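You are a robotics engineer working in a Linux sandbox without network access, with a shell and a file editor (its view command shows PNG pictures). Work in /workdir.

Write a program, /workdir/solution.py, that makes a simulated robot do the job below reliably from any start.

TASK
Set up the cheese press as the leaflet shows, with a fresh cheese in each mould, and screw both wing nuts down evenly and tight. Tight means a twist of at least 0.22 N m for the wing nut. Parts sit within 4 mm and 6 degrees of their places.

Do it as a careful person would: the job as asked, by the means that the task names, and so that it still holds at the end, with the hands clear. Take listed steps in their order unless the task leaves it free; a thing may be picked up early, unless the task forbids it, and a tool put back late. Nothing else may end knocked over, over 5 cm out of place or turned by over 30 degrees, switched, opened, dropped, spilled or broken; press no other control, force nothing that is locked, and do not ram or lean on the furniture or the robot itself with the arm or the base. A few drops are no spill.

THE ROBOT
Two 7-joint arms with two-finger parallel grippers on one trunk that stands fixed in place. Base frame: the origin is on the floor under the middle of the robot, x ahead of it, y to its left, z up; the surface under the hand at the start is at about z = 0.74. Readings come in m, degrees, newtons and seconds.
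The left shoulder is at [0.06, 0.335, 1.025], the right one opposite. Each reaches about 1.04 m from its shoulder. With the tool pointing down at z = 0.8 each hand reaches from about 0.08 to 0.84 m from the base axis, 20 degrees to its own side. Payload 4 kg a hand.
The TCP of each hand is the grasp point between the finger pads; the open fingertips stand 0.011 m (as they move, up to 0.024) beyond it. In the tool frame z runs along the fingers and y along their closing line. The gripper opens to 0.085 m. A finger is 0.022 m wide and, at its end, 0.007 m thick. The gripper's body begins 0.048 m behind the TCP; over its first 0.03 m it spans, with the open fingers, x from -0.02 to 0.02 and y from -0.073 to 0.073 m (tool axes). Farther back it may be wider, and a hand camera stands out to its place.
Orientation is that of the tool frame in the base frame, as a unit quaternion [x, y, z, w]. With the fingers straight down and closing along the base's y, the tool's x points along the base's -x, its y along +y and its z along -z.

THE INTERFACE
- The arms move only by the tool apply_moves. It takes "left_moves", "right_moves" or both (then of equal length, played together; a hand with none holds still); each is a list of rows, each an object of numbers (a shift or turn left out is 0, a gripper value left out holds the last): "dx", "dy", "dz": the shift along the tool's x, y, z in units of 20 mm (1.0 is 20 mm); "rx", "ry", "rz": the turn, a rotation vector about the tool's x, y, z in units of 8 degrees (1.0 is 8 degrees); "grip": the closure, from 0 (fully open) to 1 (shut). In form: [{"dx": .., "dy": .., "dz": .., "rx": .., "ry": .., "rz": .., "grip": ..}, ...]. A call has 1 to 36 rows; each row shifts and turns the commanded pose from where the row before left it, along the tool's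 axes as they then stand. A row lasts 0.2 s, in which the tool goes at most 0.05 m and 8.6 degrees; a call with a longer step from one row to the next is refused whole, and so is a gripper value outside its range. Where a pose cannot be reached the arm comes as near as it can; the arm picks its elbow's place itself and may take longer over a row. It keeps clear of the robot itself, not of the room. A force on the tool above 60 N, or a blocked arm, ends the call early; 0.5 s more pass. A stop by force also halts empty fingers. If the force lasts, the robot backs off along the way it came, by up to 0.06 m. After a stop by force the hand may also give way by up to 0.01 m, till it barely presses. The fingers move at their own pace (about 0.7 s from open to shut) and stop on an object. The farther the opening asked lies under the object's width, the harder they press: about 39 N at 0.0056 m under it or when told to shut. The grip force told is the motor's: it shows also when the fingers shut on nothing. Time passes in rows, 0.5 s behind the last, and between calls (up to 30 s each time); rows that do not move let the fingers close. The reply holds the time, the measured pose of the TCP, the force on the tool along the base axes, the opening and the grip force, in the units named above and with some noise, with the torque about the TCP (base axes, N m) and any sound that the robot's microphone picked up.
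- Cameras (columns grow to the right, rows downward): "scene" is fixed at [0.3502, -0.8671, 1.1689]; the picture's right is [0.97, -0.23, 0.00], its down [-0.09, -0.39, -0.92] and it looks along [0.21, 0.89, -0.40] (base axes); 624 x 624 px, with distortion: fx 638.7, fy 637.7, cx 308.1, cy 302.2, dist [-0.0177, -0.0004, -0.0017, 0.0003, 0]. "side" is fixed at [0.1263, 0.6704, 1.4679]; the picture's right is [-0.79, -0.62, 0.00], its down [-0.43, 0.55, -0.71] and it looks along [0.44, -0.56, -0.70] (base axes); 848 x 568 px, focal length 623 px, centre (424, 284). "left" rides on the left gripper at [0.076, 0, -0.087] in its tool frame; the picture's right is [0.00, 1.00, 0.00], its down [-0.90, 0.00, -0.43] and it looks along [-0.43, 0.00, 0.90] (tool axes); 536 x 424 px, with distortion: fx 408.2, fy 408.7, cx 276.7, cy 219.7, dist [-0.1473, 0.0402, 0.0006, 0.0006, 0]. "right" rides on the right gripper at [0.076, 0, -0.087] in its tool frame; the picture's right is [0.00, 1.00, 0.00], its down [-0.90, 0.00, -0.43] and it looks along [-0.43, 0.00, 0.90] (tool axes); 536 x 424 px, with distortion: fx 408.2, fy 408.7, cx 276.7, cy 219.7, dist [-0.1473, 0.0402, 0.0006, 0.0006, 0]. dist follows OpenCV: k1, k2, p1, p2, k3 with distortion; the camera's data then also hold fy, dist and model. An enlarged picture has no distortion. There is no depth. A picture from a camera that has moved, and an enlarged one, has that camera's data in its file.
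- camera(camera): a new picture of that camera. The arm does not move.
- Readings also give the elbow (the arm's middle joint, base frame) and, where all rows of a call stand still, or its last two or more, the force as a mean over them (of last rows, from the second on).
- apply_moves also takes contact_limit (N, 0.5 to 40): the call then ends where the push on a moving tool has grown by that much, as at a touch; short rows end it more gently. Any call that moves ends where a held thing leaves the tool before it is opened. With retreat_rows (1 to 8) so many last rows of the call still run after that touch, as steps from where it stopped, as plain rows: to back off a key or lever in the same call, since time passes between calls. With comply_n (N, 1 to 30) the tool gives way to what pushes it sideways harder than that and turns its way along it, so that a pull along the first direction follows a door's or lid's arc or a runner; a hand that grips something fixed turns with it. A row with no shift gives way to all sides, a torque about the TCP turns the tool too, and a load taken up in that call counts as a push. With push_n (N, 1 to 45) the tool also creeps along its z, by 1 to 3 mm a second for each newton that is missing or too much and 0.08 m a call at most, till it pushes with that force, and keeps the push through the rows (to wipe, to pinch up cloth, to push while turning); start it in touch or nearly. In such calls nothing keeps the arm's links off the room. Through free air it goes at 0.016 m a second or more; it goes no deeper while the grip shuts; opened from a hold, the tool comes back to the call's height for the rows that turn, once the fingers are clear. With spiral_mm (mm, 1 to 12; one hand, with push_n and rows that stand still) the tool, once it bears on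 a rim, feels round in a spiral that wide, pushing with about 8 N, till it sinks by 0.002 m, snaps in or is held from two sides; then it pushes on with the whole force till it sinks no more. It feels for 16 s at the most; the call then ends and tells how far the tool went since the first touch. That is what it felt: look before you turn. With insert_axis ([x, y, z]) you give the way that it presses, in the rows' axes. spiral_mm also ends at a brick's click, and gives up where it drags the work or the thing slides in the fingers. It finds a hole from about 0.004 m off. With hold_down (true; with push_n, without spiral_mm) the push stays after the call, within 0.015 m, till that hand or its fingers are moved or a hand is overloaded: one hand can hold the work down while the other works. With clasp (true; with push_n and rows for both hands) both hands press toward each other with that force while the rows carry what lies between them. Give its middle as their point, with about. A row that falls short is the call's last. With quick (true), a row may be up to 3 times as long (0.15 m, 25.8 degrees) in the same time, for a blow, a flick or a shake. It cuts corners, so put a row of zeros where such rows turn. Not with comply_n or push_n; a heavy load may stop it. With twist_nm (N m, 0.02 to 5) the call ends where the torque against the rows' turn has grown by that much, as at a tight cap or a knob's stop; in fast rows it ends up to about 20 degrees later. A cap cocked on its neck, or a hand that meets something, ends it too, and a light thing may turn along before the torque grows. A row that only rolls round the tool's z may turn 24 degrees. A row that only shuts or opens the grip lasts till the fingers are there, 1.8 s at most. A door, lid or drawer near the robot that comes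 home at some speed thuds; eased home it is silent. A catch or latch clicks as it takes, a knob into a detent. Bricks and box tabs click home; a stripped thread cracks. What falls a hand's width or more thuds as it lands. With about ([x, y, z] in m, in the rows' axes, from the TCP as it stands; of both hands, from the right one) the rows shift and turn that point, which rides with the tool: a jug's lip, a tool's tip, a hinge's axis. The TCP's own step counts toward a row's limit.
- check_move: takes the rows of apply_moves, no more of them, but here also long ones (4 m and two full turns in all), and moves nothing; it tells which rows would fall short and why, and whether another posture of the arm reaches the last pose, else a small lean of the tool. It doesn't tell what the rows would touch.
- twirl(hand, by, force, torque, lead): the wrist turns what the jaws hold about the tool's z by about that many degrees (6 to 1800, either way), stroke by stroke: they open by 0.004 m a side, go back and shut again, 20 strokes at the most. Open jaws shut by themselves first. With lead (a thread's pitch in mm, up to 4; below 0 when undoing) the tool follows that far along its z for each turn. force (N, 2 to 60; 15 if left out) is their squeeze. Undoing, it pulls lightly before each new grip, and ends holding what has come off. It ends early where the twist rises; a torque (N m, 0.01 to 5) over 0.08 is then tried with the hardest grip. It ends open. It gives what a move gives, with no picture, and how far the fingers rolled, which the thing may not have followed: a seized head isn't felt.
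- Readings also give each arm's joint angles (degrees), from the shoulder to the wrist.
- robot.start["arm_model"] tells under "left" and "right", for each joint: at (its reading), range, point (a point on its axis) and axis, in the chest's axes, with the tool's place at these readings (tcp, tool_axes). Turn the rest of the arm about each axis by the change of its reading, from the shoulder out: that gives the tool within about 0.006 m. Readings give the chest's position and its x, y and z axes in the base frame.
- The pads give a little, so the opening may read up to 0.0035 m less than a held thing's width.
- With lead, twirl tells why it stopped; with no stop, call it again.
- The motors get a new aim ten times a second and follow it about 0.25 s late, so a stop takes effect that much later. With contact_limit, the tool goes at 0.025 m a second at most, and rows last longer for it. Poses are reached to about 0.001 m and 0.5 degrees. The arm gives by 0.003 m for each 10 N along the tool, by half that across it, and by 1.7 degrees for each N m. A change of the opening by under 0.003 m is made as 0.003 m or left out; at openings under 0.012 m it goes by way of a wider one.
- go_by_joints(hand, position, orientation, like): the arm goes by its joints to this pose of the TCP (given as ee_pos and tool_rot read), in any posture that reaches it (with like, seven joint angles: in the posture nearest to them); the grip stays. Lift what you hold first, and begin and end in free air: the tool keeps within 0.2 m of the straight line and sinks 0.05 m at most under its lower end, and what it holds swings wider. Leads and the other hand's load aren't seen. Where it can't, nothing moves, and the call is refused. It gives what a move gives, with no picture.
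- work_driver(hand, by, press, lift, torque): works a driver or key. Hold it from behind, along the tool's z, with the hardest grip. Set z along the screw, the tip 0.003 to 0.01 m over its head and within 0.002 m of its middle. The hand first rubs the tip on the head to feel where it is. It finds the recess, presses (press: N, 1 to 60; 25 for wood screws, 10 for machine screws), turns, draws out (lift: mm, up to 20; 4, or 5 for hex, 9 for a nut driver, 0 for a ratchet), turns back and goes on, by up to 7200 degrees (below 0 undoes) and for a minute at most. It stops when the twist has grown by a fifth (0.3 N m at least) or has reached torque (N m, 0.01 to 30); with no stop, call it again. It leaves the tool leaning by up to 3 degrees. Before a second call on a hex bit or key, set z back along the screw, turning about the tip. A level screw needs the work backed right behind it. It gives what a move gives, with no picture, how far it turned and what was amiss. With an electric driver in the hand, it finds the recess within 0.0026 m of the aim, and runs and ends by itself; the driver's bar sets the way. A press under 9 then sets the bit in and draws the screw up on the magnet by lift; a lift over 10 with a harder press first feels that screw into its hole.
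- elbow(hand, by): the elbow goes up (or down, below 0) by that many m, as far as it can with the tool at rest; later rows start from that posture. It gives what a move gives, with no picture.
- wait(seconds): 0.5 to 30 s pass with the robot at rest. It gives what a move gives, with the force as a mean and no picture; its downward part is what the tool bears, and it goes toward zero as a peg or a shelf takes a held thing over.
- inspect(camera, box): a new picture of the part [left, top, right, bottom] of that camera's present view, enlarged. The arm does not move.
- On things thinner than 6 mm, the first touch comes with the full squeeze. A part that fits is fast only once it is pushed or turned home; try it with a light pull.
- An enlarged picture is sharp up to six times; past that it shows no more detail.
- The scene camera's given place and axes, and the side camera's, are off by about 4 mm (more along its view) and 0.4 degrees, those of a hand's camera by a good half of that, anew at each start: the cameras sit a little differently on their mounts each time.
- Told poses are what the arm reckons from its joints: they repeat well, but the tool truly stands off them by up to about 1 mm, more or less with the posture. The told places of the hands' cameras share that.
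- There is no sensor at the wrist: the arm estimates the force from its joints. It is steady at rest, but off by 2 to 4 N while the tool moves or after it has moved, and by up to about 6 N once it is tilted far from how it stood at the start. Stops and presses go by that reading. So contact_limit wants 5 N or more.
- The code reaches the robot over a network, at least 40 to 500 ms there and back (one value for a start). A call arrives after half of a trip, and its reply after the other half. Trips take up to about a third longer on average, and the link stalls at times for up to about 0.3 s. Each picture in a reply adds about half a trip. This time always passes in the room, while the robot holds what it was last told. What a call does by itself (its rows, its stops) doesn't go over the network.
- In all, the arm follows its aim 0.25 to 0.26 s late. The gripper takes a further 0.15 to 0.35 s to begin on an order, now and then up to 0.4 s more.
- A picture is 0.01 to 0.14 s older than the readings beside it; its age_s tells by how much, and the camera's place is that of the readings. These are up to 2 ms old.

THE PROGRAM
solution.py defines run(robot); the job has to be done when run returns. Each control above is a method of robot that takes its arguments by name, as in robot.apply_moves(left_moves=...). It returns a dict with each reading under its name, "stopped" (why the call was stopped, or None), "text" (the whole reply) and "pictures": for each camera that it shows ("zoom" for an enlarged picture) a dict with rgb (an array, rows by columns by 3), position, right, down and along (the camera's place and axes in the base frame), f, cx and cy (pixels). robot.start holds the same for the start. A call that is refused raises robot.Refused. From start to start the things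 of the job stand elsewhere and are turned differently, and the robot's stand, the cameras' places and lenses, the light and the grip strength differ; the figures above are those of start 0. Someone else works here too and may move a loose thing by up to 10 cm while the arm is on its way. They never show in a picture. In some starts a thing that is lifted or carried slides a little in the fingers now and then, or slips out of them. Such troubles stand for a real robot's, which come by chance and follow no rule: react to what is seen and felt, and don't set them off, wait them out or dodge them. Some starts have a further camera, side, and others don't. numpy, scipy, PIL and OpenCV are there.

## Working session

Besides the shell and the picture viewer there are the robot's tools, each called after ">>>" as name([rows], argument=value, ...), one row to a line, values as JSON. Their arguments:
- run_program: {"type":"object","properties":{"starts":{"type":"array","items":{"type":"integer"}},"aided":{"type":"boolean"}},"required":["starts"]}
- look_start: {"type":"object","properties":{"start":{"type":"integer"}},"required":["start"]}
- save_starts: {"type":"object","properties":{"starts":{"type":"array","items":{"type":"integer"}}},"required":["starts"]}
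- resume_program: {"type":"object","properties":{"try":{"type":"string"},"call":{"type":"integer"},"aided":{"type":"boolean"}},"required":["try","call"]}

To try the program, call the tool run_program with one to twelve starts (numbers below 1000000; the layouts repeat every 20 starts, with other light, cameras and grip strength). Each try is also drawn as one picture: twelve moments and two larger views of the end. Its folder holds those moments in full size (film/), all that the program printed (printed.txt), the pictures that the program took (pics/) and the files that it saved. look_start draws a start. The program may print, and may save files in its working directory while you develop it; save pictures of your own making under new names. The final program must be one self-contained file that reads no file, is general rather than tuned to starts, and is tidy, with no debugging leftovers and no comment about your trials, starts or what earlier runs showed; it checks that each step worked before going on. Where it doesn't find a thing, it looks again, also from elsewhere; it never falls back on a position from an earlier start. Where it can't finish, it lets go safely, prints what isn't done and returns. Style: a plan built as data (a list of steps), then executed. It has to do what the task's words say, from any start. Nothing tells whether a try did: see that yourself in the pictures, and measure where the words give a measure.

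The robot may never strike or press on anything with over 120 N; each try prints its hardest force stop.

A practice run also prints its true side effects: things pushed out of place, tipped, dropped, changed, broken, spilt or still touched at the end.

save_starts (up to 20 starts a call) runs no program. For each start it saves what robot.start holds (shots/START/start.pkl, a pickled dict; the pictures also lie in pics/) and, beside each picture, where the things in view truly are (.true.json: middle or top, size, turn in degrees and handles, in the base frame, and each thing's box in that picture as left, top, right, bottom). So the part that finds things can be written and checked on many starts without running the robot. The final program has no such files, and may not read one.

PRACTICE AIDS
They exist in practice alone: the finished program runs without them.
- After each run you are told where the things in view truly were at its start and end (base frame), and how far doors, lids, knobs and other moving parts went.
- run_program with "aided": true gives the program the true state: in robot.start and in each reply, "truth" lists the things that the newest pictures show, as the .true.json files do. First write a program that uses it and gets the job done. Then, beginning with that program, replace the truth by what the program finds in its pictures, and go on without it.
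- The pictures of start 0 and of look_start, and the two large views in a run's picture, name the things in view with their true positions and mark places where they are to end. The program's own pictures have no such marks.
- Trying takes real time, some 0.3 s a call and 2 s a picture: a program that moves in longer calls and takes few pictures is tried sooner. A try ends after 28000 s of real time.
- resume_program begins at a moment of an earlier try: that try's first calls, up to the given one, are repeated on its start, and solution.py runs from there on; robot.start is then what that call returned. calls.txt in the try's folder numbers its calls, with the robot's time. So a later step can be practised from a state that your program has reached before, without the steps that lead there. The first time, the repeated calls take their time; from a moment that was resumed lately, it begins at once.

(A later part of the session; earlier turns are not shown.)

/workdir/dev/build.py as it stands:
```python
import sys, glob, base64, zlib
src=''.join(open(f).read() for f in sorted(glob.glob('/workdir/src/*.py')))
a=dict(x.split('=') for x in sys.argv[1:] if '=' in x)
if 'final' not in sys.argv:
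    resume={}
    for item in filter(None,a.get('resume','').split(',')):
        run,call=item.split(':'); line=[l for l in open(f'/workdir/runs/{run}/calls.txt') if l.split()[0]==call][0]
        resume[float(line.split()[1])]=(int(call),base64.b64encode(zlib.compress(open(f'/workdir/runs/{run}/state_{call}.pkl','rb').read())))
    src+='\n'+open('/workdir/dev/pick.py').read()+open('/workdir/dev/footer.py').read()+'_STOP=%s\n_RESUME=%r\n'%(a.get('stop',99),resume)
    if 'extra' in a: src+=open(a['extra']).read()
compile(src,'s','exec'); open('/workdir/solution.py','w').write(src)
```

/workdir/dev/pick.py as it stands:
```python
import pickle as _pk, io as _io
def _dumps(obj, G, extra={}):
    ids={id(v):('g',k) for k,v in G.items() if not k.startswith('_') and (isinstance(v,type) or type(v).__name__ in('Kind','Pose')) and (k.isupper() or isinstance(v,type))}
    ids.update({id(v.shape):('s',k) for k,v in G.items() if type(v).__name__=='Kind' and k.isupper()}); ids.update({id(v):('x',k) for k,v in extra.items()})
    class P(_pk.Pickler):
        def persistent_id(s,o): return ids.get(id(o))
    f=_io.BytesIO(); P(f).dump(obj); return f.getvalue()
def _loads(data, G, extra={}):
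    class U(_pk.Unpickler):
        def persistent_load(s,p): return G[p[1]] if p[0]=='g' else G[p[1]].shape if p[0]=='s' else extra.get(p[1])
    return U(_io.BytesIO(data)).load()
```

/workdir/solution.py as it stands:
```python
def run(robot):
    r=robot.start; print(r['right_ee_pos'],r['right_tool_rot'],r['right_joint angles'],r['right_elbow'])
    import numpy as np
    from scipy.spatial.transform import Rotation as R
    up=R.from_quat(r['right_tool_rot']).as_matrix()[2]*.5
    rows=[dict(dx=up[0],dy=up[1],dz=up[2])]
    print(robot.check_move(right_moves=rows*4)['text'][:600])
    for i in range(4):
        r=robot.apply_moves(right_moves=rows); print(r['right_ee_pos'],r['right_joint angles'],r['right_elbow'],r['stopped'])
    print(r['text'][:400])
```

```bash
cd /workdir && cat src/e_room.py src/f_planner.py
```

```text
# ------------------------------------------------------------------------------------ the room

STOCK = [BASE, LEAFLET, BAR, PAN, BOARD] + 2 * [MOULD, CHEESE, FOLLOWER, PUSHER, WASHER, NUT]
CELL = 0.004
CORNER, FAR_CORNER = np.array([0.15, -0.68]), np.array([1.1, 0.68])


class Thing:
    """A thing on the table; its pose is None while it is not known or the thing is in a hand."""

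    def __init__(self, kind, pose=None, rest=UPRIGHT):
        self.kind, self.pose, self.rest = kind, pose, rest
        self.fitted, self.last_seen = False, None

    @property
    def skin(self):
        return self.pose(self.kind.shape.skin)

    def lose(self, near=None):
        self.last_seen, self.pose, self.fitted = self.pose.p if near is None else near, None, False


def look_alikes(period, pose, rest=UPRIGHT):
    """The poses in which a part looks the same as in this one."""
    return [pose] if rest.tilt else [pose @ Pose(R=spin(Z, yaw)) for yaw in range(0, 360, period or 15)]


def likest(kind, pose, model):
    return min(look_alikes(kind.period, pose), key=lambda alike: abs(wrap(alike.yaw - model.yaw)))


def levelled(pose, rest):
    """The pose without any lean, or without any roll about its own axis for a part that lies."""
    if not rest.tilt:
        return Pose.flat(*pose.p, pose.yaw)
    hub = pose(rest.local(rest.p[2] * Z))
    return Pose.flat(hub[0], hub[1], TABLE, bearing(pose.R[:, 2]) - 90) @ rest


def cells(points):
    return np.round((points[..., :2].clip(CORNER, FAR_CORNER - CELL) - CORNER) / CELL).astype(np.int32)


def footprints(clouds):
    """A floor plan with each cloud's convex outline filled in."""
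    plan = np.zeros(cells(FAR_CORNER)[::-1] + 1, np.uint8)
    for cloud in clouds:
        cv2.fillConvexPoly(plan, cv2.convexHull(cells(cloud)), 1)
    return plan


def plan_values(plan, points):
    return plan[tuple(cells(points).T[::-1])]


class Room:
    """What is known of the things on the table."""

    def __init__(self):
        self.things = [Thing(kind) for kind in STOCK]
        self.base, self.washer_rest = self.things[0], Thing(REST)
        self.press = []
        self.add_to_press(self.base)
        self.table, self.sides = np.zeros((0, 3)), (0.0, 0.0)
        self.mirages = []

    def known(self, without=()):
        return [thing for thing in (*self.things, self.washer_rest) if thing.pose and thing not in without]

    def loose(self, kind):
        return [thing for thing in self.things if thing.kind is kind and not thing.fitted]

    def nearest(self, kind, point):
        return min((part for part in self.press if part.kind is kind), key=lambda part: norm(part.pose.p - point))

    def part(self, kind, side):
        """The press's part of this kind on the left (1) or right (-1)."""
        return self.nearest(kind, self.base.pose(side * ROD * X))

    def screens(self, target=None):
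        """What may hide the target; the base does not hide its own rods."""
        without = [target, self.base] if target and target.kind is ROD_END else [target]
        return [(thing.kind.shape, thing.pose) for thing in self.known(without)]

    def obstacles(self, without=()):
        return Obstacles([thing.skin for thing in self.known(without)], self.sides)

    def add_rods(self):
        self.base.pose = likest(BASE, self.base.pose, Pose(R=spin(Z, 90)))
        for side in (-1, 1):
            self.add_to_press(Thing(ROD_END, self.base.pose @ Pose((side * ROD, 0, ROD_TOP))))

    def add_to_press(self, thing):
        thing.fitted = True
        self.press.append(thing)

    def place(self, thing, pose):
        """Notes a thing's pose; the press moves as a whole, and the washers' rest with a washer on it."""
        move = pose @ thing.pose.inverse()
        if thing.fitted and thing.kind is NUT:
            far_rod = 2 * self.base.pose.p - thing.pose.p
            swing = wrap(bearing(pose.p - far_rod) - bearing(thing.pose.p - far_rod))
            move = Pose(pose.p - thing.pose.p).turned(swing * Z, pose.p)
        if thing.fitted:
            for part in self.press:
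                part.pose = move @ part.pose
        elif thing.rest is ON_POST and self.washer_rest.pose and norm(pose.p - thing.pose.p) > 0.003:
            self.washer_rest.pose = move @ self.washer_rest.pose
        thing.pose = pose

    def take_stock(self, views, wanted, least, low=CORNER, high=FAR_CORNER):
        """Searches views from above for the wanted things, which must not be known at present."""
        chart, finds = Chart(views, low, high), []
        for kind in dict.fromkeys(thing.kind for thing in wanted):
            for rest in kind.rests:
                for score, guess in chart.search(kind, rest, 2 * STOCK.count(kind) + 1):
                    if score > 0.1 and sum(k is kind and norm(p - guess.p) < 0.01 for k, p in self.mirages) < 2:
                        found = fit(views, kind.shape, guess, on_table(kind, rest, 0.006, 6), self.screens())
                        finds.append((np.sqrt(score * found.quality), kind, rest, found.pose))
        for score, kind, rest, pose in sorted(finds, key=lambda find: -find[0]):
            missing = [thing for thing in wanted if thing.kind is kind and not thing.pose]
            taken = footprints(thing.skin for thing in self.known([self.washer_rest]))
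            if missing and score > least and plan_values(taken, pose(kind.shape.skin)).mean() < 0.3:
                missing[0].pose, missing[0].rest = pose, rest
        posts = [thing.pose.p for thing in self.loose(WASHER) if thing.pose and thing.rest is ON_POST]
        if len(posts) == 2 and norm(posts[0] - posts[1]) < 0.06:
            self.washer_rest.pose = Pose.flat(*np.mean(posts, 0)[:2], TABLE, bearing(posts[0] - posts[1]))
        self.note_table()

    def note_table(self):
        """All between the places where parts have been seen is table; furniture may stand close beside that."""
        points = np.vstack([self.table] + [thing.skin for thing in self.known() if thing.kind is not LEAFLET])
        if len(points):
            right = points[:, 1].min() - (0.02 if len(self.table) else 0.09)
            self.sides = min(self.sides[0], right), max(self.sides[1], points[:, 1].max() + 0.02)
            self.table = points[cv2.convexHull(points[:, :2].astype(np.float32), returnPoints=False).ravel()]

    def free_spots(self, thing, rest):
        """Lists of poses in which the thing could be set down, one list for each place, the best place first."""
        others = footprints(other.skin for other in self.known([thing]))
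        gaps = cv2.distanceTransform(1 - others, cv2.DIST_L2, 3) * CELL * footprints([self.table])
        skin = thing.kind.shape.skin[::3]
        period = 360 if rest.tilt else thing.kind.period
        spots = []
        for x, y in itertools.product(np.arange(0.28, 0.7, 0.025), np.arange(-0.35, 0.36, 0.05)):
            poses = [Pose.flat(x, y, TABLE, yaw) @ rest for yaw in range(0, period or 1, 30)]
            rooms = [plan_values(gaps, pose(skin)).min() for pose in poses]
            if max(rooms) > 0.012:
                merit = min(max(rooms), 0.07) - 0.08 * np.hypot(x - 0.42, y)
                spots.append((merit, [pose for pose, room in zip(poses, rooms) if room > 0.012]))
        return [poses for _, poses in sorted(spots, key=lambda spot: -spot[0])]


class Obstacles:
    """Points that a hand has to keep clear of, with the table and whatever stands to both sides of the parts."""

    def __init__(self, clouds, sides):
        self.points, self.sides = np.vstack([np.zeros((0, 3))] + clouds).T.astype(np.float32, order="C"), sides

    def gaps(self, tool, boxes, floor=TABLE):
        """For each box riding on the tool, how far it is from the nearest obstacle."""
        centres, halves = (boxes[:, 1] + boxes[:, 0]) / 2, (boxes[:, 1] - boxes[:, 0]) / 2
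        lows, highs = (tool(centres) + sign * halves @ np.abs(tool.R.T) for sign in (-1, 1))
        beside = np.minimum(lows[:, 1] - self.sides[0], self.sides[1] - highs[:, 1])
        gaps = np.minimum(lows[:, 2] - floor, np.maximum(beside, lows[:, 2] - TABLE - 0.24))
        near = ((self.points > lows.min(0)[:, None] - 0.035) & (self.points < highs.max(0)[:, None] + 0.035)).all(0)
        if near.any():
            x, y, z = (np.abs(along - centre[:, None]) - half[:, None]
                       for along, centre, half in zip(tool.local(self.points[:, near].T).T, centres.T, halves.T))
            gaps = np.minimum(gaps, np.maximum(np.maximum(x, y), z).min(1))
        return gaps

    def squeeze(self, tool, opening):
        """How cramped the empty hand is at a pose; infinite if it may touch something."""
        spare = self.gaps(tool, hand_boxes(opening)) - BOX_MARGINS
        return np.inf if spare.min() < 0 else 0.5 * ((1 - spare / 0.012).clip(0) ** 2)[::2].sum()


# ------------------------------------------------------------------------------ grips and carries

# Widths between the pads: of the part, on the way to it, as asked for when holding, and to let go.
Jaws = namedtuple("Jaws", "width opening squeeze release")
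# The tool's pose in the part's frame, the point it pinches, and whether the part can be fitted from this grip.
Grip = namedtuple("Grip", "tool point jaws cost fine")
# A pose to bring a part to: how high it starts to go in, how far above it it is let go, and its turn on the way in.
Goal = namedtuple("Goal", "pose rest entry drop swing fine", defaults=(0.0, 0.0, 0.0, False))
Carry = namedtuple("Carry", "cost hand thing grip pick goal")

APPROACH, HOVER = 0.035, 0.008
JAWS = {kind: Jaws(*np.array(widths) * MM) for kind, widths in {
    PAN: (2, 25, 0, 20), BOARD: (14, 35, 0, 30), MOULD: (60, 80, 0, 70), CHEESE: (51, 72, 49.6, 62),
    FOLLOWER: (16, 35, 0, 28), PUSHER: (38, 58, 0, 50), BAR: (34, 47, 0, 45), WASHER: (28, 44, 0, 38),
    NUT: (48, 64, 0, 60)}.items()}


def pinches(point, yaws, floor, jaws, rest=UPRIGHT, rolls=(0,), cost=0.0, fine=True):
    """Grips on a point of a resting part, in millimetres, with the pads' lowest corner at the height floor."""
    point = np.array(point) * MM
    for yaw, pitch, roll in itertools.product(yaws, (0, 10, -10, 20, -20, 30, -30), rolls):
        R = spin(spin(Z, yaw)[:, 0], roll) @ pointing(yaw, pitch)
        corner = PAD_HALF * abs(R[2, 0]) + (jaws.opening / 2 + 0.007) * abs(R[2, 1])
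        depth = (point[2] - floor * MM - corner) / -R[2, 2]
        tool = rest.inverse() @ Pose(point + (depth - fingertip(jaws.width)) * R[:, 2], R)
        awkward = cost + 0.04 * abs(pitch) + 0.02 * max(0, -pitch) + 0.1 * abs(roll)
        if depth > 0:
            yield Grip(tool, rest.local(point), jaws, awkward, fine and abs(pitch) <= 20 and not roll)


def bar_grips():
    for side, (offset, cost) in itertools.product((-1, 1), ((50, 0.0), (70, 0.8), (100, 1.5))):
        point, yaw = (side * offset, 0, 13), 90 + 90 * side
        yield from pinches(point, [yaw], 2.5, JAWS[BAR], UPRIGHT, (0, 7, -7, 14, -14), cost, offset < 80)
        yield from pinches(point, [yaw + 180], 2.5, JAWS[BAR], UPRIGHT, (0, 7, -7, 14, -14), cost + 0.5, False)


def lying_nut_grips(rest, length):
    """From above, to move the nut, and slanted from its wings' side, to tip it onto its foot."""
    endwise = Jaws(length * MM, 0.036, 0.0, 0.028)
    yield from pinches((0, -3, 9), (0, 180), 1.5, endwise, rest, cost=1.0, fine=False)
    yield from pinches((0, 4, 8), (90, 270), 0.5, JAWS[NUT], rest, cost=2.0 * (rest is NUT_ROLLED), fine=False)
    for slant, side in itertools.product((50, 40, 30, 20, 10), (1, -1)) if rest is not NUT_ROLLED else ():
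        R, corner = pointing(90 * side, slant * side), np.array([0, max(3.5, 12 - 0.3 * slant), 0.4]) * MM
        tool = Pose(corner - R @ (-side * PAD_HALF, 0, fingertip(JAWS[NUT].width)), R)
        yield Grip(rest.inverse() @ tool, 0.015 * Z, JAWS[NUT], 0.01 * (50 - slant) + 0.3 * (side < 0), False)


GRIPS = {key: sorted(grips, key=lambda grip: grip.cost) for key, grips in {
    (PAN, UPRIGHT): [*pinches((20, 46, 13), [180], 7, JAWS[PAN]), *pinches((-20, 46, 13), [0], 7, JAWS[PAN])],
    (BOARD, UPRIGHT): pinches((0, 0, 26), range(0, 180, 30), 17, JAWS[BOARD]),
    (MOULD, UPRIGHT): pinches((0, 0, 38), [0], 25, JAWS[MOULD]),
    (CHEESE, UPRIGHT): pinches((0, 0, 37), [0], 29, JAWS[CHEESE]),
    (FOLLOWER, UPRIGHT): pinches((0, 0, 23), [0], 15, JAWS[FOLLOWER]),
    (PUSHER, UPRIGHT): pinches((0, 0, 20), [0], 10, JAWS[PUSHER]),
    (BAR, UPRIGHT): bar_grips(),
    (WASHER, ON_POST): pinches((0, 0, 2), [0], -4, JAWS[WASHER]),
    (WASHER, UPRIGHT): pinches((0, 0, 3.5), [0], 1.1, JAWS[WASHER]),
    (NUT, UPRIGHT): pinches((0, 0, 14), [90], 5, JAWS[NUT]),
    (NUT, NUT_LYING): lying_nut_grips(NUT_LYING, 16),
    (NUT, NUT_ROLLED): lying_nut_grips(NUT_ROLLED, 16.5),
    (NUT, NUT_SLUMPED): lying_nut_grips(NUT_SLUMPED, 18.8)}.items()}


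def resting_pose(goal, held):
    """The tool's pose that brings a part, held at this pose, to where it is let go."""
    return (goal.pose @ held.inverse()).shifted(goal.drop * Z)


class Planner:
    """Chooses hand, grip and goal for one thing, by way of free spots on the table if need be."""

    def __init__(self, room, hands, thing, failures):
        self.room, self.hands, self.thing, self.failures = room, hands, thing, failures
        self.obstacles = room.obstacles([thing])

    def cheapest(self, hand, options, opening):
        """The cost and the choice of the best option: a choice, its own cost, and the tool's poses for it."""
        strained = []
        for choice, cost, tools in options:
            if hand.strain(tools[0]) < np.inf:
                cost += sum(norm(tools[0].p - failed.p) < 0.03 and norm(turn_of(tools[0].R.T @ failed.R)) < 25
                            for failed in self.failures)
                strained.append((cost + max(map(hand.strain, tools)), choice, tools))
        best = np.inf, None
        for cost, choice, tools in sorted(strained, key=lambda option: option[0]):
            above = [tools[0].shifted(rise * Z) for rise in (0.025, 0.055, 0.085, 0.12)]
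            for share, poses in (1, tools), (0.5, above):
                if cost < best[0]:
                    cost += share * max(self.obstacles.squeeze(tool, opening) for tool in poses)
            if cost < best[0]:
                best = cost, choice
        return best

    def best_pick(self, hand, grip, pose, rest):
        options = [(part, 0.0, [part @ grip.tool, (part @ grip.tool).shifted(APPROACH * Z)])
                   for part in look_alikes(self.thing.kind.period, pose, rest)]
        return self.cheapest(hand, options, grip.jaws.opening)

    def ways_to(self, goal):
        """The goals that come to the same as this one. A nut that is let go at a slant settles on its foot."""
        for pose in look_alikes(0 if goal.swing else self.thing.kind.period, goal.pose, goal.rest):
            yield goal._replace(pose=pose)
            if goal.rest is NUT_SLUMPED:
                yield goal._replace(drop=0.007)
            elif self.thing.kind is NUT and not goal.fine:
                yield goal._replace(pose=pose @ Pose(R=spin(X, -28)), drop=0.0048)

    def best_goal(self, hand, grip, held, goals):
        options = []
        for goal in (way for goal in goals if grip.fine or not goal.fine for way in self.ways_to(goal)):
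            tool = resting_pose(goal, held)
            tools = [tool, tool.shifted((goal.entry + HOVER) * Z)]
            tools += [tool.turned(-share * goal.swing * Z, goal.pose.p) for share in (0.5, 1) if goal.swing]
            options.append((goal, 100 * goal.drop * (not goal.fine), tools))
        return self.cheapest(hand, options, grip.jaws.release)

    def best_carry(self, pose, rest, goals, memory):
        """The cheapest single carry from a pose to one of the goals; memory keeps what the goals cost."""
        best = Carry(np.inf, *[None] * 5)
        for grip, hand in itertools.product(GRIPS[self.thing.kind, rest], self.hands):
            key = hand, grip.tool.p.tobytes(), grip.tool.R.tobytes(), grip.fine
            if grip.cost >= best.cost or memory.get(key, [0])[0] + grip.cost >= best.cost:
                continue
            cost, part = self.best_pick(hand, grip, pose, rest)
            if grip.cost + cost < best.cost:
                if key not in memory:
                    memory[key] = self.best_goal(hand, grip, grip.tool.inverse(), goals)
                if grip.cost + cost + memory[key][0] < best.cost:
                    best = Carry(grip.cost + cost + memory[key][0], hand, self.thing, grip, part, memory[key][1])
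        return best

    def free_spots(self, rest):
        """Goals on the table, place by place. The fingers reach below a washer, so it is let go higher."""
        drop = 0.0055 if self.thing.kind is WASHER else 0.0
        return [[Goal(pose, rest, drop=drop) for pose in poses] for poses in self.room.free_spots(self.thing, rest)[:40]]

    def stepping_stones(self, goals, rest, limit):
        """Free spots from which one carry leads to one of the goals."""
        stones, memory, places = [], {}, 0
        for spots in self.free_spots(rest):
            good = [spot for spot in spots if self.best_carry(spot.pose, rest, goals, memory).cost < limit]
            stones, places = stones + good, places + bool(good)
            if places == 5:
                break
        return stones

    def spot_for_load(self, hand):
        """A free spot on the table on which the hand can put what it holds."""
        for rest in (UPRIGHT, NUT_SLUMPED) if self.thing.kind is NUT else (UPRIGHT,):
            options = [self.best_goal(hand, hand.load.grip, hand.load.pose, spots) for spots in self.free_spots(rest)]
            ranked = [(cost + 0.03 * rank, goal) for rank, (cost, goal) in enumerate(options) if cost < np.inf]
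            if ranked:
                return min(ranked, key=lambda option: option[0])[1]
        raise GiveUp(f"there is no room to put the {self.thing.kind.name} down")

    def next_carry(self, seat):
        """The first of the fewest carries that bring the thing to its seat, with easy ones preferred."""
        thing = self.thing
        for limit in (3.5, 6.0, np.inf):
            goals = [seat]
            for rest in (UPRIGHT, NUT_SLUMPED if thing.rest.tilt else None, None):
                carry = self.best_carry(thing.pose, thing.rest, goals, {})
                if carry.cost < limit:
                    return carry._replace(cost=carry.cost + 10 * (not carry.goal.fine) + 10 * bool(carry.goal.rest.tilt))
                if rest is None:
                    break
                goals = self.stepping_stones(goals, rest, limit)
        return None
```

```bash
cd /workdir && python dev/build.py
```

```text
(no output)
```

>>> run_program(starts=[0,1,2,3,4,5,7,8,10,11,14,16], aided=true)

```text
start 0: the program ran to its end; ended at 281 s after 155 calls; force stops 0; side effects: none; picture: runs/030_start0/film.png
truly, at the start (base frame, m): cheese press base middle [0.609, 0.029, 0.819], turned -89.0 degrees; whey pan middle [0.471, 0.118, 0.75], turned -93.0 degrees; draining board middle [0.448, -0.094, 0.758], turned -96.0 degrees; cheese mould middle [0.457, 0.278, 0.765], turned -74.0 degrees; fresh cheese middle [0.504, 0.411, 0.762], turned -9.0 degrees; follower middle [0.749, 0.202, 0.755], turned -89.0 degrees; pusher block middle [0.7, -0.249, 0.755], turned 70.0 degrees; washer middle [0.609, -0.221, 0.759], turned -87.0 degrees; cheese mould middle [0.598, 0.394, 0.765], turned -21.0 degrees; fresh cheese middle [0.583,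 0.232, 0.762], turned -120.0 degrees; follower middle [0.429, 0.428, 0.755], turned 78.0 degrees; pusher block middle [0.534, -0.27, 0.755], turned -80.0 degrees; washer middle [0.611, -0.271, 0.759], turned -87.0 degrees; crossbar middle [0.751, -0.016, 0.75], turned 90.0 degrees; wing nut middle [0.715, -0.353, 0.749], turned 65.0 degrees; wing nut middle [0.536, -0.405, 0.749], turned 165.0 degrees
truly, at the end (base frame, m): cheese press base middle [0.609, 0.029, 0.819], turned -89.0 degrees; whey pan middle [0.61, 0.029, 0.776], turned -89.0 degrees; draining board middle [0.611, 0.028, 0.788], turned -88.0 degrees; cheese mould middle [0.613, -0.017, 0.803], turned -118.0 degrees; fresh cheese middle [0.504, 0.411, 0.762], turned -9.0 degrees; follower middle [0.749, 0.202, 0.755], turned -89.0 degrees; pusher block middle [0.7, -0.249, 0.755], turned 70.0 degrees; washer middle [0.609, -0.221, 0.759], turned -87.0 degrees; cheese mould middle [0.61, 0.074, 0.803], turned 32.0 degrees; fresh cheese middle [0.583, 0.232, 0.762], turned -120.0 degrees; follower middle [0.429, 0.428, 0.755], turned 78.0 degrees; pusher block middle [0.534, -0.27, 0.755], turned -80.0 degrees; washer middle [0.611, -0.271, 0.759], turned -87.0 degrees; crossbar middle [0.751, -0.016, 0.75], turned 90.0 degrees; wing nut middle [0.715, -0.353, 0.749], turned 65.0 degrees; wing nut middle [0.536, -0.405, 0.749], turned 165.0 degrees
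fit the left mould: the mould slipped out of the fingers
Giving up: a mould is nowhere to be seen. Not done: fit the left mould; fit the right cheese; fit the left cheese; fit the right follower; fit the left follower; fit the right pusher block; fit the left pusher block; fit the crossbar; fit the right washer; fit the left washer; fit the right wing nut; fit the left wing nut; run the right wing nut down; run the left wing nut down; draw both nuts snug; tighten both nuts; take the hands away

start 1: the program ran to its end; ended at 718 s after 341 calls; force stops 0; side effects: none; picture: runs/030_start1/film.png
truly, at the start (base frame, m): cheese press base middle [0.53, 0.068, 0.819], turned -88.0 degrees; whey pan middle [0.386, 0.236, 0.75], turned -89.0 degrees; draining board middle [0.36, -0.175, 0.758], turned 111.0 degrees; cheese mould middle [0.535, 0.296, 0.765], turned 172.0 degrees; fresh cheese middle [0.353, 0.467, 0.762], turned -154.0 degrees; follower middle [0.622, 0.306, 0.755], turned 160.0 degrees; pusher block middle [0.348, 0.057, 0.755], turned 130.0 degrees; washer middle [0.502, -0.131, 0.759], turned -80.0 degrees; cheese mould middle [0.669, 0.486, 0.765], turned -96.0 degrees; fresh cheese middle [0.444, 0.475, 0.762], turned -6.0 degrees; follower middle [0.488, 0.384, 0.755], turned -59.0 degrees; pusher block middle [0.648, -0.149, 0.755], turned 125.0 degrees; washer middle [0.511, -0.18, 0.759], turned -80.0 degrees; crossbar middle [0.74, -0.198, 0.75], turned 78.0 degrees; wing nut middle [0.566, -0.297, 0.749], turned 13.0 degrees; wing nut middle [0.486, -0.355, 0.749], turned -54.0 degrees
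truly, at the end (base frame, m): cheese press base middle [0.53, 0.068, 0.819], turned -88.0 degrees; whey pan middle [0.531, 0.068, 0.776], turned 92.0 degrees; draining board middle [0.532, 0.068, 0.788], turned 93.0 degrees; cheese mould middle [0.535, 0.022, 0.803], turned 113.0 degrees; fresh cheese middle [0.531, 0.114, 0.8], turned -151.0 degrees; follower middle [0.535, 0.023, 0.837], turned 120.0 degrees; pusher block middle [0.536, 0.022, 0.849], turned 133.0 degrees; washer middle [0.525, 0.182, 0.886], turned 10.0 degrees; cheese mould middle [0.531, 0.114, 0.803], turned -48.0 degrees; fresh cheese middle [0.536, 0.021, 0.8], turned -3.0 degrees; follower middle [0.532, 0.114, 0.837], turned -85.0 degrees; pusher block middle [0.533, 0.115, 0.849], turned 157.0 degrees; washer middle [0.535, -0.046, 0.886], turned -92.0 degrees; crossbar middle [0.53, 0.069, 0.874], turned -88.0 degrees; wing nut middle [0.535, -0.047, 0.906], turned 62.0 degrees; wing nut middle [0.416, 0.059, 0.751], turned 16.0 degrees
fit the left wing nut: the wing nut is not where it was
fit the left wing nut: the wing nut is not where it was
fit the left wing nut: the left arm fell 17 mm short
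fit the left wing nut: the wing nut is not where it was
Giving up: no hand can get at the wing nut. Not done: fit the left wing nut; run the right wing nut down; run the left wing nut down; draw both nuts snug; tighten both nuts; take the hands away

start 2: the program ran to its end; ended at 1608 s after 610 calls; force stops 0; side effects: none; picture: runs/030_start2/film.png
truly, at the start (base frame, m): cheese press base middle [0.474, -0.035, 0.819], turned -96.0 degrees; whey pan middle [0.299, 0.045, 0.75], turned -90.0 degrees; draining board middle [0.307, -0.166, 0.758], turned 89.0 degrees; cheese mould middle [0.311, 0.257, 0.765], turned -106.0 degrees; fresh cheese middle [0.393, 0.357, 0.762], turned 109.0 degrees; follower middle [0.489, 0.19, 0.755], turned 48.0 degrees; pusher block middle [0.474, -0.408, 0.755], turned -87.0 degrees; washer middle [0.527, -0.241, 0.759], turned -113.0 degrees; cheese mould middle [0.276, 0.362, 0.765], turned 90.0 degrees; fresh cheese middle [0.407, 0.279, 0.762], turned 85.0 degrees; follower middle [0.552, 0.284, 0.755], turned 106.0 degrees; pusher block middle [0.36, -0.302, 0.755], turned -19.0 degrees; washer middle [0.507, -0.287, 0.759], turned -113.0 degrees; crossbar middle [0.613, -0.092, 0.75], turned -95.0 degrees; wing nut middle [0.283, -0.335, 0.749], turned 80.0 degrees; wing nut middle [0.397, -0.415, 0.749], turned 42.0 degrees
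truly, at the end (base frame, m): cheese press base middle [0.474, -0.036, 0.819], turned -96.0 degrees; whey pan middle [0.475, -0.036, 0.775], turned -97.0 degrees; draining board middle [0.475, -0.036, 0.787], turned 83.0 degrees; cheese mould middle [0.471, -0.081, 0.802], turned -68.0 degrees; fresh cheese middle [0.481, 0.01, 0.799], turned 103.0 degrees; follower middle [0.471, -0.081, 0.837], turned 11.0 degrees; pusher block middle [0.472, -0.081, 0.848], turned -35.0 degrees; washer middle [0.487, 0.079, 0.885], turned -85.0 degrees; cheese mould middle [0.482, 0.01, 0.802], turned 84.0 degrees; fresh cheese middle [0.471, -0.082, 0.799], turned 50.0 degrees; follower middle [0.483, 0.01, 0.837], turned 68.0 degrees; pusher block middle [0.483, 0.011, 0.848], turned 21.0 degrees; washer middle [0.463, -0.15, 0.885], turned -88.0 degrees; crossbar middle [0.476, -0.034, 0.873], turned -96.0 degrees; wing nut middle [0.462, -0.15, 0.899], turned 72.0 degrees; wing nut middle [0.486, 0.079, 0.899], turned 139.0 degrees
fit the left wing nut: the wing nut is not where it was
fit the left wing nut: the wing nut is not where it was
twist at the nuts: 0.18 N m, 0.24 N m
twist at the nuts: 0.52 N m, 0.55 N m
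The press is set up and both wing nuts are tight.

start 3: the program ran to its end; ended at 1591 s after 601 calls; force stops 0; side effects: none; picture: runs/030_start3/film.png
truly, at the start (base frame, m): cheese press base middle [0.645, 0.058, 0.819], turned -104.0 degrees; whey pan middle [0.466, 0.171, 0.75], turned -89.0 degrees; draining board middle [0.478, -0.038, 0.758], turned -92.0 degrees; cheese mould middle [0.473, 0.335, 0.765], turned 106.0 degrees; fresh cheese middle [0.566, 0.324, 0.762], turned 105.0 degrees; follower middle [0.707, 0.281, 0.755], turned 134.0 degrees; pusher block middle [0.498, -0.275, 0.755], turned 63.0 degrees; washer middle [0.58, -0.184, 0.759], turned -104.0 degrees; cheese mould middle [0.411, 0.478, 0.765], turned -75.0 degrees; fresh cheese middle [0.552, 0.467, 0.762], turned -109.0 degrees; follower middle [0.718, 0.431, 0.755], turned -52.0 degrees; pusher block middle [0.484, -0.176, 0.755], turned -62.0 degrees; washer middle [0.568, -0.233, 0.759], turned -104.0 degrees; crossbar middle [0.528, -0.377, 0.75], turned -9.0 degrees; wing nut middle [0.816, -0.134, 0.749], turned -77.0 degrees; wing nut middle [0.751, -0.188, 0.749], turned -75.0 degrees
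truly, at the end (base frame, m): cheese press base middle [0.646, 0.056, 0.819], turned -104.0 degrees; whey pan middle [0.647, 0.056, 0.775], turned -104.0 degrees; draining board middle [0.647, 0.057, 0.787], turned -104.0 degrees; cheese mould middle [0.636, 0.013, 0.802], turned 151.0 degrees; fresh cheese middle [0.637, 0.012, 0.799], turned 45.0 degrees; follower middle [0.637, 0.013, 0.837], turned 76.0 degrees; pusher block middle [0.661, 0.102, 0.848], turned 78.0 degrees; washer middle [0.675, 0.168, 0.885], turned -103.0 degrees; cheese mould middle [0.66, 0.101, 0.802], turned -60.0 degrees; fresh cheese middle [0.661, 0.1, 0.799], turned -122.0 degrees; follower middle [0.661, 0.102, 0.837], turned -82.0 degrees; pusher block middle [0.638, 0.014, 0.848], turned -44.0 degrees; washer middle [0.618, -0.055, 0.885], turned -82.0 degrees; crossbar middle [0.646, 0.057, 0.873], turned -104.0 degrees; wing nut middle [0.618, -0.055, 0.898], turned -172.0 degrees; wing nut middle [0.674, 0.168, 0.899], turned 10.0 degrees
twist at the nuts: 0.32 N m, 0.33 N m
twist at the nuts: 0.60 N m, 0.36 N m
The press is set up and both wing nuts are tight.

start 4: the program ran to its end; ended at 1457 s after 602 calls; force stops 0; side effects: none; picture: runs/030_start4/film.png
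truly, at the start (base frame, m): cheese press base middle [0.554, 0.148, 0.819], turned -91.0 degrees; whey pan middle [0.368, 0.219, 0.75], turned -94.0 degrees; draining board middle [0.353, 0.02, 0.758], turned -92.0 degrees; cheese mould middle [0.339, 0.42, 0.765], turned 32.0 degrees; fresh cheese middle [0.646, 0.488, 0.762], turned 122.0 degrees; follower middle [0.648, 0.385, 0.755], turned 67.0 degrees; pusher block middle [0.344, -0.165, 0.755], turned -163.0 degrees; washer middle [0.505, -0.076, 0.759], turned -75.0 degrees; cheese mould middle [0.47, 0.489, 0.765], turned 74.0 degrees; fresh cheese middle [0.557, 0.524, 0.762], turned 154.0 degrees; follower middle [0.456, 0.376, 0.755], turned -20.0 degrees; pusher block middle [0.509, -0.233, 0.755], turned -22.0 degrees; washer middle [0.518, -0.125, 0.759], turned -75.0 degrees; crossbar middle [0.625, -0.226, 0.75], turned -104.0 degrees; wing nut middle [0.42, -0.13, 0.749], turned -26.0 degrees; wing nut middle [0.364, -0.288, 0.749], turned -90.0 degrees
truly, at the end (base frame, m): cheese press base middle [0.554, 0.148, 0.819], turned -91.0 degrees; whey pan middle [0.555, 0.148, 0.775], turned -91.0 degrees; draining board middle [0.555, 0.148, 0.787], turned -91.0 degrees; cheese mould middle [0.556, 0.193, 0.802], turned -44.0 degrees; fresh cheese middle [0.553, 0.101, 0.799], turned 77.0 degrees; follower middle [0.556, 0.193, 0.837], turned 20.0 degrees; pusher block middle [0.557, 0.192, 0.848], turned -120.0 degrees; washer middle [0.555, 0.263, 0.885], turned -40.0 degrees; cheese mould middle [0.553, 0.102, 0.802], turned 13.0 degrees; fresh cheese middle [0.555, 0.193, 0.799], turned -161.0 degrees; follower middle [0.552, 0.103, 0.837], turned -66.0 degrees; pusher block middle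 [0.552, 0.103, 0.848], turned 5.0 degrees; washer middle [0.553, 0.034, 0.885], turned -84.0 degrees; crossbar middle [0.555, 0.149, 0.873], turned 89.0 degrees; wing nut middle [0.552, 0.033, 0.899], turned -104.0 degrees; wing nut middle [0.555, 0.263, 0.899], turned 163.0 degrees
fit the left wing nut: the wing nut is not where it was
fit the left wing nut: the wing nut is not where it was
fit the left wing nut: the wing nut is not where it was
twist at the nuts: 0.24 N m, 0.18 N m
twist at the nuts: 0.53 N m, 0.60 N m
The press is set up and both wing nuts are tight.

start 5: the program ran to its end; ended at 1554 s after 652 calls; force stops 0; side effects: none; picture: runs/030_start5/film.png
truly, at the start (base frame, m): cheese press base middle [0.558, -0.029, 0.819], turned -92.0 degrees; whey pan middle [0.388, 0.141, 0.75], turned -89.0 degrees; draining board middle [0.383, -0.117, 0.758], turned -75.0 degrees; cheese mould middle [0.548, 0.17, 0.765], turned 96.0 degrees; fresh cheese middle [0.64, 0.201, 0.762], turned 85.0 degrees; follower middle [0.433, 0.381, 0.755], turned -46.0 degrees; pusher block middle [0.398, -0.399, 0.755], turned -44.0 degrees; washer middle [0.409, -0.257, 0.759], turned -105.0 degrees; cheese mould middle [0.348, 0.289, 0.765], turned -84.0 degrees; fresh cheese middle [0.506, 0.279, 0.762], turned 66.0 degrees; follower middle [0.594, 0.352, 0.755], turned 125.0 degrees; pusher block middle [0.513, -0.327, 0.755], turned 165.0 degrees; washer middle [0.396, -0.305, 0.759], turned -105.0 degrees; crossbar middle [0.653, -0.361, 0.75], turned 56.0 degrees; wing nut middle [0.316, -0.293, 0.749], turned -77.0 degrees; wing nut middle [0.359, -0.489, 0.749], turned 79.0 degrees
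truly, at the end (base frame, m): cheese press base middle [0.557, -0.028, 0.819], turned -92.0 degrees; whey pan middle [0.558, -0.03, 0.775], turned -92.0 degrees; draining board middle [0.557, -0.029, 0.787], turned -92.0 degrees; cheese mould middle [0.557, -0.074, 0.802], turned 79.0 degrees; fresh cheese middle [0.559, 0.018, 0.799], turned 98.0 degrees; follower middle [0.559, 0.018, 0.837], turned -17.0 degrees; pusher block middle [0.56, 0.018, 0.848], turned -1.0 degrees; washer middle [0.553, -0.143, 0.885], turned -107.0 degrees; cheese mould middle [0.559, 0.018, 0.802], turned -145.0 degrees; fresh cheese middle [0.557, -0.074, 0.799], turned 20.0 degrees; follower middle [0.557, -0.074, 0.837], turned 79.0 degrees; pusher block middle [0.557, -0.074, 0.848], turned -151.0 degrees; washer middle [0.562, 0.086, 0.885], turned -68.0 degrees; crossbar middle [0.558, -0.028, 0.873], turned 88.0 degrees; wing nut middle [0.561, 0.087, 0.899], turned 172.0 degrees; wing nut middle [0.553, -0.143, 0.898], turned 18.0 degrees
fit the right cheese: the cheese is not where it was
fit the left follower: the follower lies 6.3 mm off its place
fit the left wing nut: the left arm fell 47 mm short
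fit the left wing nut: the left arm fell 43 mm short
fit the left wing nut: the left arm fell 24 mm short
fit the left wing nut: the left arm fell 46 mm short
twist at the nuts: 0.57 N m, 0.36 N m
twist at the nuts: 0.54 N m, 0.48 N m
The press is set up and both wing nuts are tight.

start 7: the program ran to its end; ended at 1392 s after 621 calls; force stops 0; side effects: none; picture: runs/030_start7/film.png
truly, at the start (base frame, m): cheese press base middle [0.694, 0.082, 0.819], turned -86.0 degrees; whey pan middle [0.512, 0.159, 0.75], turned -98.0 degrees; draining board middle [0.499, -0.07, 0.758], turned -80.0 degrees; cheese mould middle [0.439, 0.324, 0.765], turned -93.0 degrees; fresh cheese middle [0.596, 0.322, 0.762], turned -123.0 degrees; follower middle [0.469, 0.421, 0.755], turned 160.0 degrees; pusher block middle [0.493, -0.244, 0.755], turned 177.0 degrees; washer middle [0.595, -0.14, 0.759], turned -90.0 degrees; cheese mould middle [0.476, 0.517, 0.765], turned -149.0 degrees; fresh cheese middle [0.691, 0.311, 0.762], turned -113.0 degrees; follower middle [0.583, 0.428, 0.755], turned 128.0 degrees; pusher block middle [0.66, -0.121, 0.755], turned 10.0 degrees; washer middle [0.595, -0.19, 0.759], turned -90.0 degrees; crossbar middle [0.8, -0.247, 0.75], turned -69.0 degrees; wing nut middle [0.628, -0.341, 0.749], turned -37.0 degrees; wing nut middle [0.603, -0.266, 0.749], turned -164.0 degrees
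truly, at the end (base frame, m): cheese press base middle [0.694, 0.082, 0.819], turned -87.0 degrees; whey pan middle [0.695, 0.081, 0.776], turned -86.0 degrees; draining board middle [0.697, 0.08, 0.787], turned -86.0 degrees; cheese mould middle [0.701, 0.034, 0.802], turned -75.0 degrees; fresh cheese middle [0.702, 0.033, 0.799], turned 163.0 degrees; follower middle [0.701, 0.034, 0.837], turned 87.0 degrees; pusher block middle [0.702, 0.034, 0.848], turned -149.0 degrees; washer middle [0.688, 0.196, 0.885], turned -79.0 degrees; cheese mould middle [0.695, 0.125, 0.803], turned -162.0 degrees; fresh cheese middle [0.695, 0.125, 0.799], turned -141.0 degrees; follower middle [0.695, 0.124, 0.837], turned 99.0 degrees; pusher block middle [0.696, 0.124, 0.848], turned 45.0 degrees; washer middle [0.702, -0.033, 0.885], turned -102.0 degrees; crossbar middle [0.695, 0.083, 0.873], turned 93.0 degrees; wing nut middle [0.687, 0.197, 0.899], turned -122.0 degrees; wing nut middle [0.701, -0.033, 0.899], turned -120.0 degrees
fit the left wing nut: the wing nut is not where it was
fit the left wing nut: the wing nut is not where it was
twist at the nuts: 0.21 N m, 0.29 N m
twist at the nuts: 0.53 N m, 0.50 N m
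The press is set up and both wing nuts are tight.

start 8: the program ran to its end; ended at 1325 s after 581 calls; force stops 0; side effects: none; picture: runs/030_start8/film.png
truly, at the start (base frame, m): cheese press base middle [0.566, -0.047, 0.819], turned -91.0 degrees; whey pan middle [0.389, 0.075, 0.75], turned -88.0 degrees; draining board middle [0.417, -0.142, 0.758], turned -97.0 degrees; cheese mould middle [0.471, 0.374, 0.765], turned 168.0 degrees; fresh cheese middle [0.571, 0.375, 0.762], turned 151.0 degrees; follower middle [0.699, 0.075, 0.755], turned -3.0 degrees; pusher block middle [0.463, -0.321, 0.755], turned 146.0 degrees; washer middle [0.581, -0.259, 0.759], turned -103.0 degrees; cheese mould middle [0.376, 0.347, 0.765], turned -1.0 degrees; fresh cheese middle [0.471, 0.273, 0.762], turned -169.0 degrees; follower middle [0.59, 0.227, 0.755], turned 84.0 degrees; pusher block middle [0.745, -0.363, 0.755], turned -29.0 degrees; washer middle [0.57, -0.307, 0.759], turned -103.0 degrees; crossbar middle [0.695, -0.139, 0.75], turned 81.0 degrees; wing nut middle [0.373, -0.282, 0.749], turned 42.0 degrees; wing nut middle [0.376, -0.446, 0.749], turned 14.0 degrees
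truly, at the end (base frame, m): cheese press base middle [0.565, -0.047, 0.819], turned -91.0 degrees; whey pan middle [0.566, -0.047, 0.775], turned -91.0 degrees; draining board middle [0.566, -0.047, 0.787], turned -90.0 degrees; cheese mould middle [0.566, 0.0, 0.803], turned -161.0 degrees; fresh cheese middle [0.566, 0.001, 0.799], turned 166.0 degrees; follower middle [0.566, 0.0, 0.837], turned 13.0 degrees; pusher block middle [0.567, -0.092, 0.848], turned -169.0 degrees; washer middle [0.567, 0.068, 0.885], turned 3.0 degrees; cheese mould middle [0.566, -0.092, 0.802], turned 23.0 degrees; fresh cheese middle [0.567, -0.092, 0.799], turned 163.0 degrees; follower middle [0.566, -0.091, 0.837], turned 56.0 degrees; pusher block middle [0.567, 0.0, 0.848], turned 3.0 degrees; washer middle [0.565, -0.162, 0.885], turned -100.0 degrees; crossbar middle [0.566, -0.048, 0.873], turned 89.0 degrees; wing nut middle [0.564, -0.162, 0.899], turned 76.0 degrees; wing nut middle [0.567, 0.068, 0.899], turned 172.0 degrees
fit the draining board: the draining board is not where it was
fit the left wing nut: the wing nut slipped out of the fingers
twist at the nuts: 0.17 N m, 0.51 N m
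twist at the nuts: 0.49 N m, 0.59 N m
The press is set up and both wing nuts are tight.

start 10: the program ran to its end; ended at 1423 s after 588 calls; force stops 0; side effects: none; picture: runs/030_start10/film.png
truly, at the start (base frame, m): cheese press base middle [0.461, 0.017, 0.819], turned -92.0 degrees; whey pan middle [0.297, 0.094, 0.75], turned -86.0 degrees; draining board middle [0.306, -0.156, 0.758], turned -91.0 degrees; cheese mould middle [0.291, 0.25, 0.765], turned -169.0 degrees; fresh cheese middle [0.589, 0.157, 0.762], turned -4.0 degrees; follower middle [0.545, 0.302, 0.755], turned -87.0 degrees; pusher block middle [0.376, -0.396, 0.755], turned -174.0 degrees; washer middle [0.433, -0.182, 0.759], turned -92.0 degrees; cheese mould middle [0.385, 0.27, 0.765], turned -97.0 degrees; fresh cheese middle [0.317, 0.442, 0.762], turned -127.0 degrees; follower middle [0.406, 0.427, 0.755], turned 21.0 degrees; pusher block middle [0.283, -0.33, 0.755], turned 173.0 degrees; washer middle [0.431, -0.232, 0.759], turned -92.0 degrees; crossbar middle [0.597, -0.159, 0.75], turned -99.0 degrees; wing nut middle [0.395, -0.328, 0.749], turned -120.0 degrees; wing nut middle [0.512, -0.203, 0.749], turned 11.0 degrees
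truly, at the end (base frame, m): cheese press base middle [0.463, 0.017, 0.819], turned -92.0 degrees; whey pan middle [0.463, 0.016, 0.775], turned -91.0 degrees; draining board middle [0.463, 0.015, 0.787], turned -92.0 degrees; cheese mould middle [0.465, 0.061, 0.802], turned 145.0 degrees; fresh cheese middle [0.462, -0.032, 0.799], turned -34.0 degrees; follower middle [0.462, -0.031, 0.837], turned -133.0 degrees; pusher block middle [0.462, -0.031, 0.848], turned -116.0 degrees; washer middle [0.467, 0.132, 0.885], turned -17.0 degrees; cheese mould middle [0.461, -0.031, 0.802], turned -143.0 degrees; fresh cheese middle [0.465, 0.06, 0.799], turned -159.0 degrees; follower middle [0.465, 0.061, 0.837], turned 35.0 degrees; pusher block middle [0.465, 0.061, 0.848], turned 171.0 degrees; washer middle [0.46, -0.098, 0.885], turned -85.0 degrees; crossbar middle [0.463, 0.018, 0.873], turned -92.0 degrees; wing nut middle [0.466, 0.132, 0.899], turned -34.0 degrees; wing nut middle [0.459, -0.098, 0.899], turned -91.0 degrees
fit the left wing nut: the wing nut is not where it was
fit the left wing nut: the wing nut is not where it was
twist at the nuts: 0.27 N m, 0.52 N m
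twist at the nuts: 0.34 N m, 0.58 N m
The press is set up and both wing nuts are tight.

start 11: the program ran to its end; ended at 1895 s after 765 calls; force stops 1, the hardest at 60 N; side effects: none; picture: runs/030_start11/film.png
truly, at the start (base frame, m): cheese press base middle [0.505, 0.063, 0.819], turned -89.0 degrees; whey pan middle [0.365, 0.159, 0.75], turned -90.0 degrees; draining board middle [0.37, -0.04, 0.758], turned -90.0 degrees; cheese mould middle [0.38, 0.329, 0.765], turned 79.0 degrees; fresh cheese middle [0.464, 0.28, 0.762], turned -160.0 degrees; follower middle [0.617, 0.263, 0.755], turned -171.0 degrees; pusher block middle [0.291, -0.075, 0.755], turned 1.0 degrees; washer middle [0.491, -0.185, 0.759], turned -99.0 degrees; cheese mould middle [0.375, 0.463, 0.765], turned 19.0 degrees; fresh cheese middle [0.497, 0.361, 0.762], turned 101.0 degrees; follower middle [0.594, 0.428, 0.755], turned -6.0 degrees; pusher block middle [0.336, -0.187, 0.755], turned 100.0 degrees; washer middle [0.483, -0.235, 0.759], turned -99.0 degrees; crossbar middle [0.762, -0.141, 0.75], turned 2.0 degrees; wing nut middle [0.537, -0.317, 0.749], turned -11.0 degrees; wing nut middle [0.416, -0.3, 0.749], turned 1.0 degrees
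truly, at the end (base frame, m): cheese press base middle [0.505, 0.063, 0.819], turned -90.0 degrees; whey pan middle [0.505, 0.063, 0.776], turned -89.0 degrees; draining board middle [0.505, 0.063, 0.787], turned -90.0 degrees; cheese mould middle [0.506, 0.018, 0.802], turned 19.0 degrees; fresh cheese middle [0.505, 0.017, 0.799], turned 169.0 degrees; follower middle [0.506, 0.018, 0.837], turned 159.0 degrees; pusher block middle [0.506, 0.019, 0.848], turned 1.0 degrees; washer middle [0.504, 0.178, 0.885], turned -52.0 degrees; cheese mould middle [0.505, 0.109, 0.803], turned 49.0 degrees; fresh cheese middle [0.504, 0.108, 0.799], turned 72.0 degrees; follower middle [0.505, 0.108, 0.837], turned -36.0 degrees; pusher block middle [0.506, 0.108, 0.848], turned 131.0 degrees; washer middle [0.506, -0.052, 0.885], turned -96.0 degrees; crossbar middle [0.507, 0.064, 0.873], turned 90.0 degrees; wing nut middle [0.505, 0.178, 0.899], turned -20.0 degrees; wing nut middle [0.506, -0.052, 0.899], turned -70.0 degrees
fit the right wing nut: the fingers shut to 30.4 mm on the wing nut
fit the left wing nut: the fingers shut to 31.6 mm on the wing nut
fit the left wing nut: the fingers shut to 32.0 mm on the wing nut
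fit the left wing nut: the fingers shut to 31.6 mm on the wing nut
fit the left wing nut: the fingers shut to 34.0 mm on the wing nut
fit the left wing nut: the wing nut slipped out of the fingers
twist at the nuts: 0.22 N m, 0.20 N m
twist at the nuts: 0.26 N m, 0.26 N m
The press is set up and both wing nuts are tight.

start 14: the program ran to its end; ended at 364 s after 199 calls; force stops 0; side effects: none; picture: runs/030_start14/film.png
truly, at the start (base frame, m): cheese press base middle [0.611, -0.036, 0.819], turned -88.0 degrees; whey pan middle [0.45, 0.108, 0.75], turned -100.0 degrees; draining board middle [0.457, -0.122, 0.758], turned -86.0 degrees; cheese mould middle [0.569, 0.187, 0.765], turned 65.0 degrees; fresh cheese middle [0.57, 0.403, 0.762], turned -108.0 degrees; follower middle [0.689, 0.203, 0.755], turned 2.0 degrees; pusher block middle [0.746, -0.349, 0.755], turned -58.0 degrees; washer middle [0.57, -0.241, 0.759], turned -105.0 degrees; cheese mould middle [0.441, 0.347, 0.765], turned -56.0 degrees; fresh cheese middle [0.536, 0.285, 0.762], turned 173.0 degrees; follower middle [0.704, 0.346, 0.755], turned 151.0 degrees; pusher block middle [0.648, -0.397, 0.755], turned 52.0 degrees; washer middle [0.557, -0.29, 0.759], turned -105.0 degrees; crossbar middle [0.743, -0.144, 0.75], turned 96.0 degrees; wing nut middle [0.455, -0.298, 0.749], turned -19.0 degrees; wing nut middle [0.821, -0.189, 0.749], turned 103.0 degrees
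truly, at the end (base frame, m): cheese press base middle [0.611, -0.036, 0.819], turned -88.0 degrees; whey pan middle [0.611, -0.037, 0.776], turned -88.0 degrees; draining board middle [0.611, -0.038, 0.788], turned -87.0 degrees; cheese mould middle [0.646, 0.265, 0.77], turned 173.0 degrees; fresh cheese middle [0.57, 0.403, 0.762], turned -108.0 degrees; follower middle [0.689, 0.203, 0.755], turned 2.0 degrees; pusher block middle [0.746, -0.349, 0.755], turned -58.0 degrees; washer middle [0.57, -0.241, 0.759], turned -105.0 degrees; cheese mould middle [0.613, -0.083, 0.803], turned -113.0 degrees; fresh cheese middle [0.536, 0.285, 0.762], turned 173.0 degrees; follower middle [0.704, 0.346, 0.755], turned 151.0 degrees; pusher block middle [0.648, -0.397, 0.755], turned 52.0 degrees; washer middle [0.557, -0.29, 0.759], turned -105.0 degrees; crossbar middle [0.743, -0.144, 0.75], turned 96.0 degrees; wing nut middle [0.455, -0.298, 0.749], turned -19.0 degrees; wing nut middle [0.821, -0.189, 0.749], turned 103.0 degrees
fit the right mould: the mould slipped out of the fingers
fit the left mould: the mould is not where it was
fit the left mould: the mould is not where it was
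Giving up: a mould is nowhere to be seen. Not done: fit the left mould; fit the right cheese; fit the left cheese; fit the right follower; fit the left follower; fit the right pusher block; fit the left pusher block; fit the crossbar; fit the right washer; fit the left washer; fit the right wing nut; fit the left wing nut; run the right wing nut down; run the left wing nut down; draw both nuts snug; tighten both nuts; take the hands away

start 16: the program ran to its end; ended at 1344 s after 567 calls; force stops 0; side effects: none; picture: runs/030_start16/film.png
truly, at the start (base frame, m): cheese press base middle [0.519, 0.002, 0.819], turned -95.0 degrees; whey pan middle [0.359, 0.103, 0.75], turned -89.0 degrees; draining board middle [0.37, -0.09, 0.758], turned -90.0 degrees; cheese mould middle [0.318, 0.291, 0.765], turned -81.0 degrees; fresh cheese middle [0.47, 0.414, 0.762], turned -119.0 degrees; follower middle [0.614, 0.239, 0.755], turned -121.0 degrees; pusher block middle [0.447, -0.229, 0.755], turned -144.0 degrees; washer middle [0.547, -0.22, 0.759], turned -67.0 degrees; cheese mould middle [0.366, 0.379, 0.765], turned 105.0 degrees; fresh cheese middle [0.41, 0.269, 0.762], turned -101.0 degrees; follower middle [0.589, 0.354, 0.755], turned -21.0 degrees; pusher block middle [0.459, -0.386, 0.755], turned -151.0 degrees; washer middle [0.566, -0.266, 0.759], turned -67.0 degrees; crossbar middle [0.658, -0.305, 0.75], turned 88.0 degrees; wing nut middle [0.379, -0.456, 0.749], turned -125.0 degrees; wing nut middle [0.682, -0.125, 0.749], turned -51.0 degrees
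truly, at the end (base frame, m): cheese press base middle [0.519, 0.002, 0.819], turned -95.0 degrees; whey pan middle [0.519, 0.003, 0.775], turned -94.0 degrees; draining board middle [0.518, 0.004, 0.787], turned -94.0 degrees; cheese mould middle [0.52, 0.05, 0.802], turned -130.0 degrees; fresh cheese middle [0.519, 0.049, 0.799], turned -94.0 degrees; follower middle [0.52, 0.05, 0.837], turned -140.0 degrees; pusher block middle [0.515, -0.042, 0.848], turned -118.0 degrees; washer middle [0.529, 0.117, 0.885], turned -16.0 degrees; cheese mould middle [0.515, -0.042, 0.802], turned 41.0 degrees; fresh cheese middle [0.515, -0.043, 0.799], turned -135.0 degrees; follower middle [0.515, -0.042, 0.837], turned -69.0 degrees; pusher block middle [0.519, 0.051, 0.848], turned -110.0 degrees; washer middle [0.509, -0.112, 0.885], turned -43.0 degrees; crossbar middle [0.519, 0.003, 0.873], turned 85.0 degrees; wing nut middle [0.529, 0.117, 0.899], turned -35.0 degrees; wing nut middle [0.509, -0.112, 0.899], turned -130.0 degrees
twist at the nuts: 0.35 N m, 0.32 N m
twist at the nuts: 0.48 N m, 0.48 N m
The press is set up and both wing nuts are tight.
```

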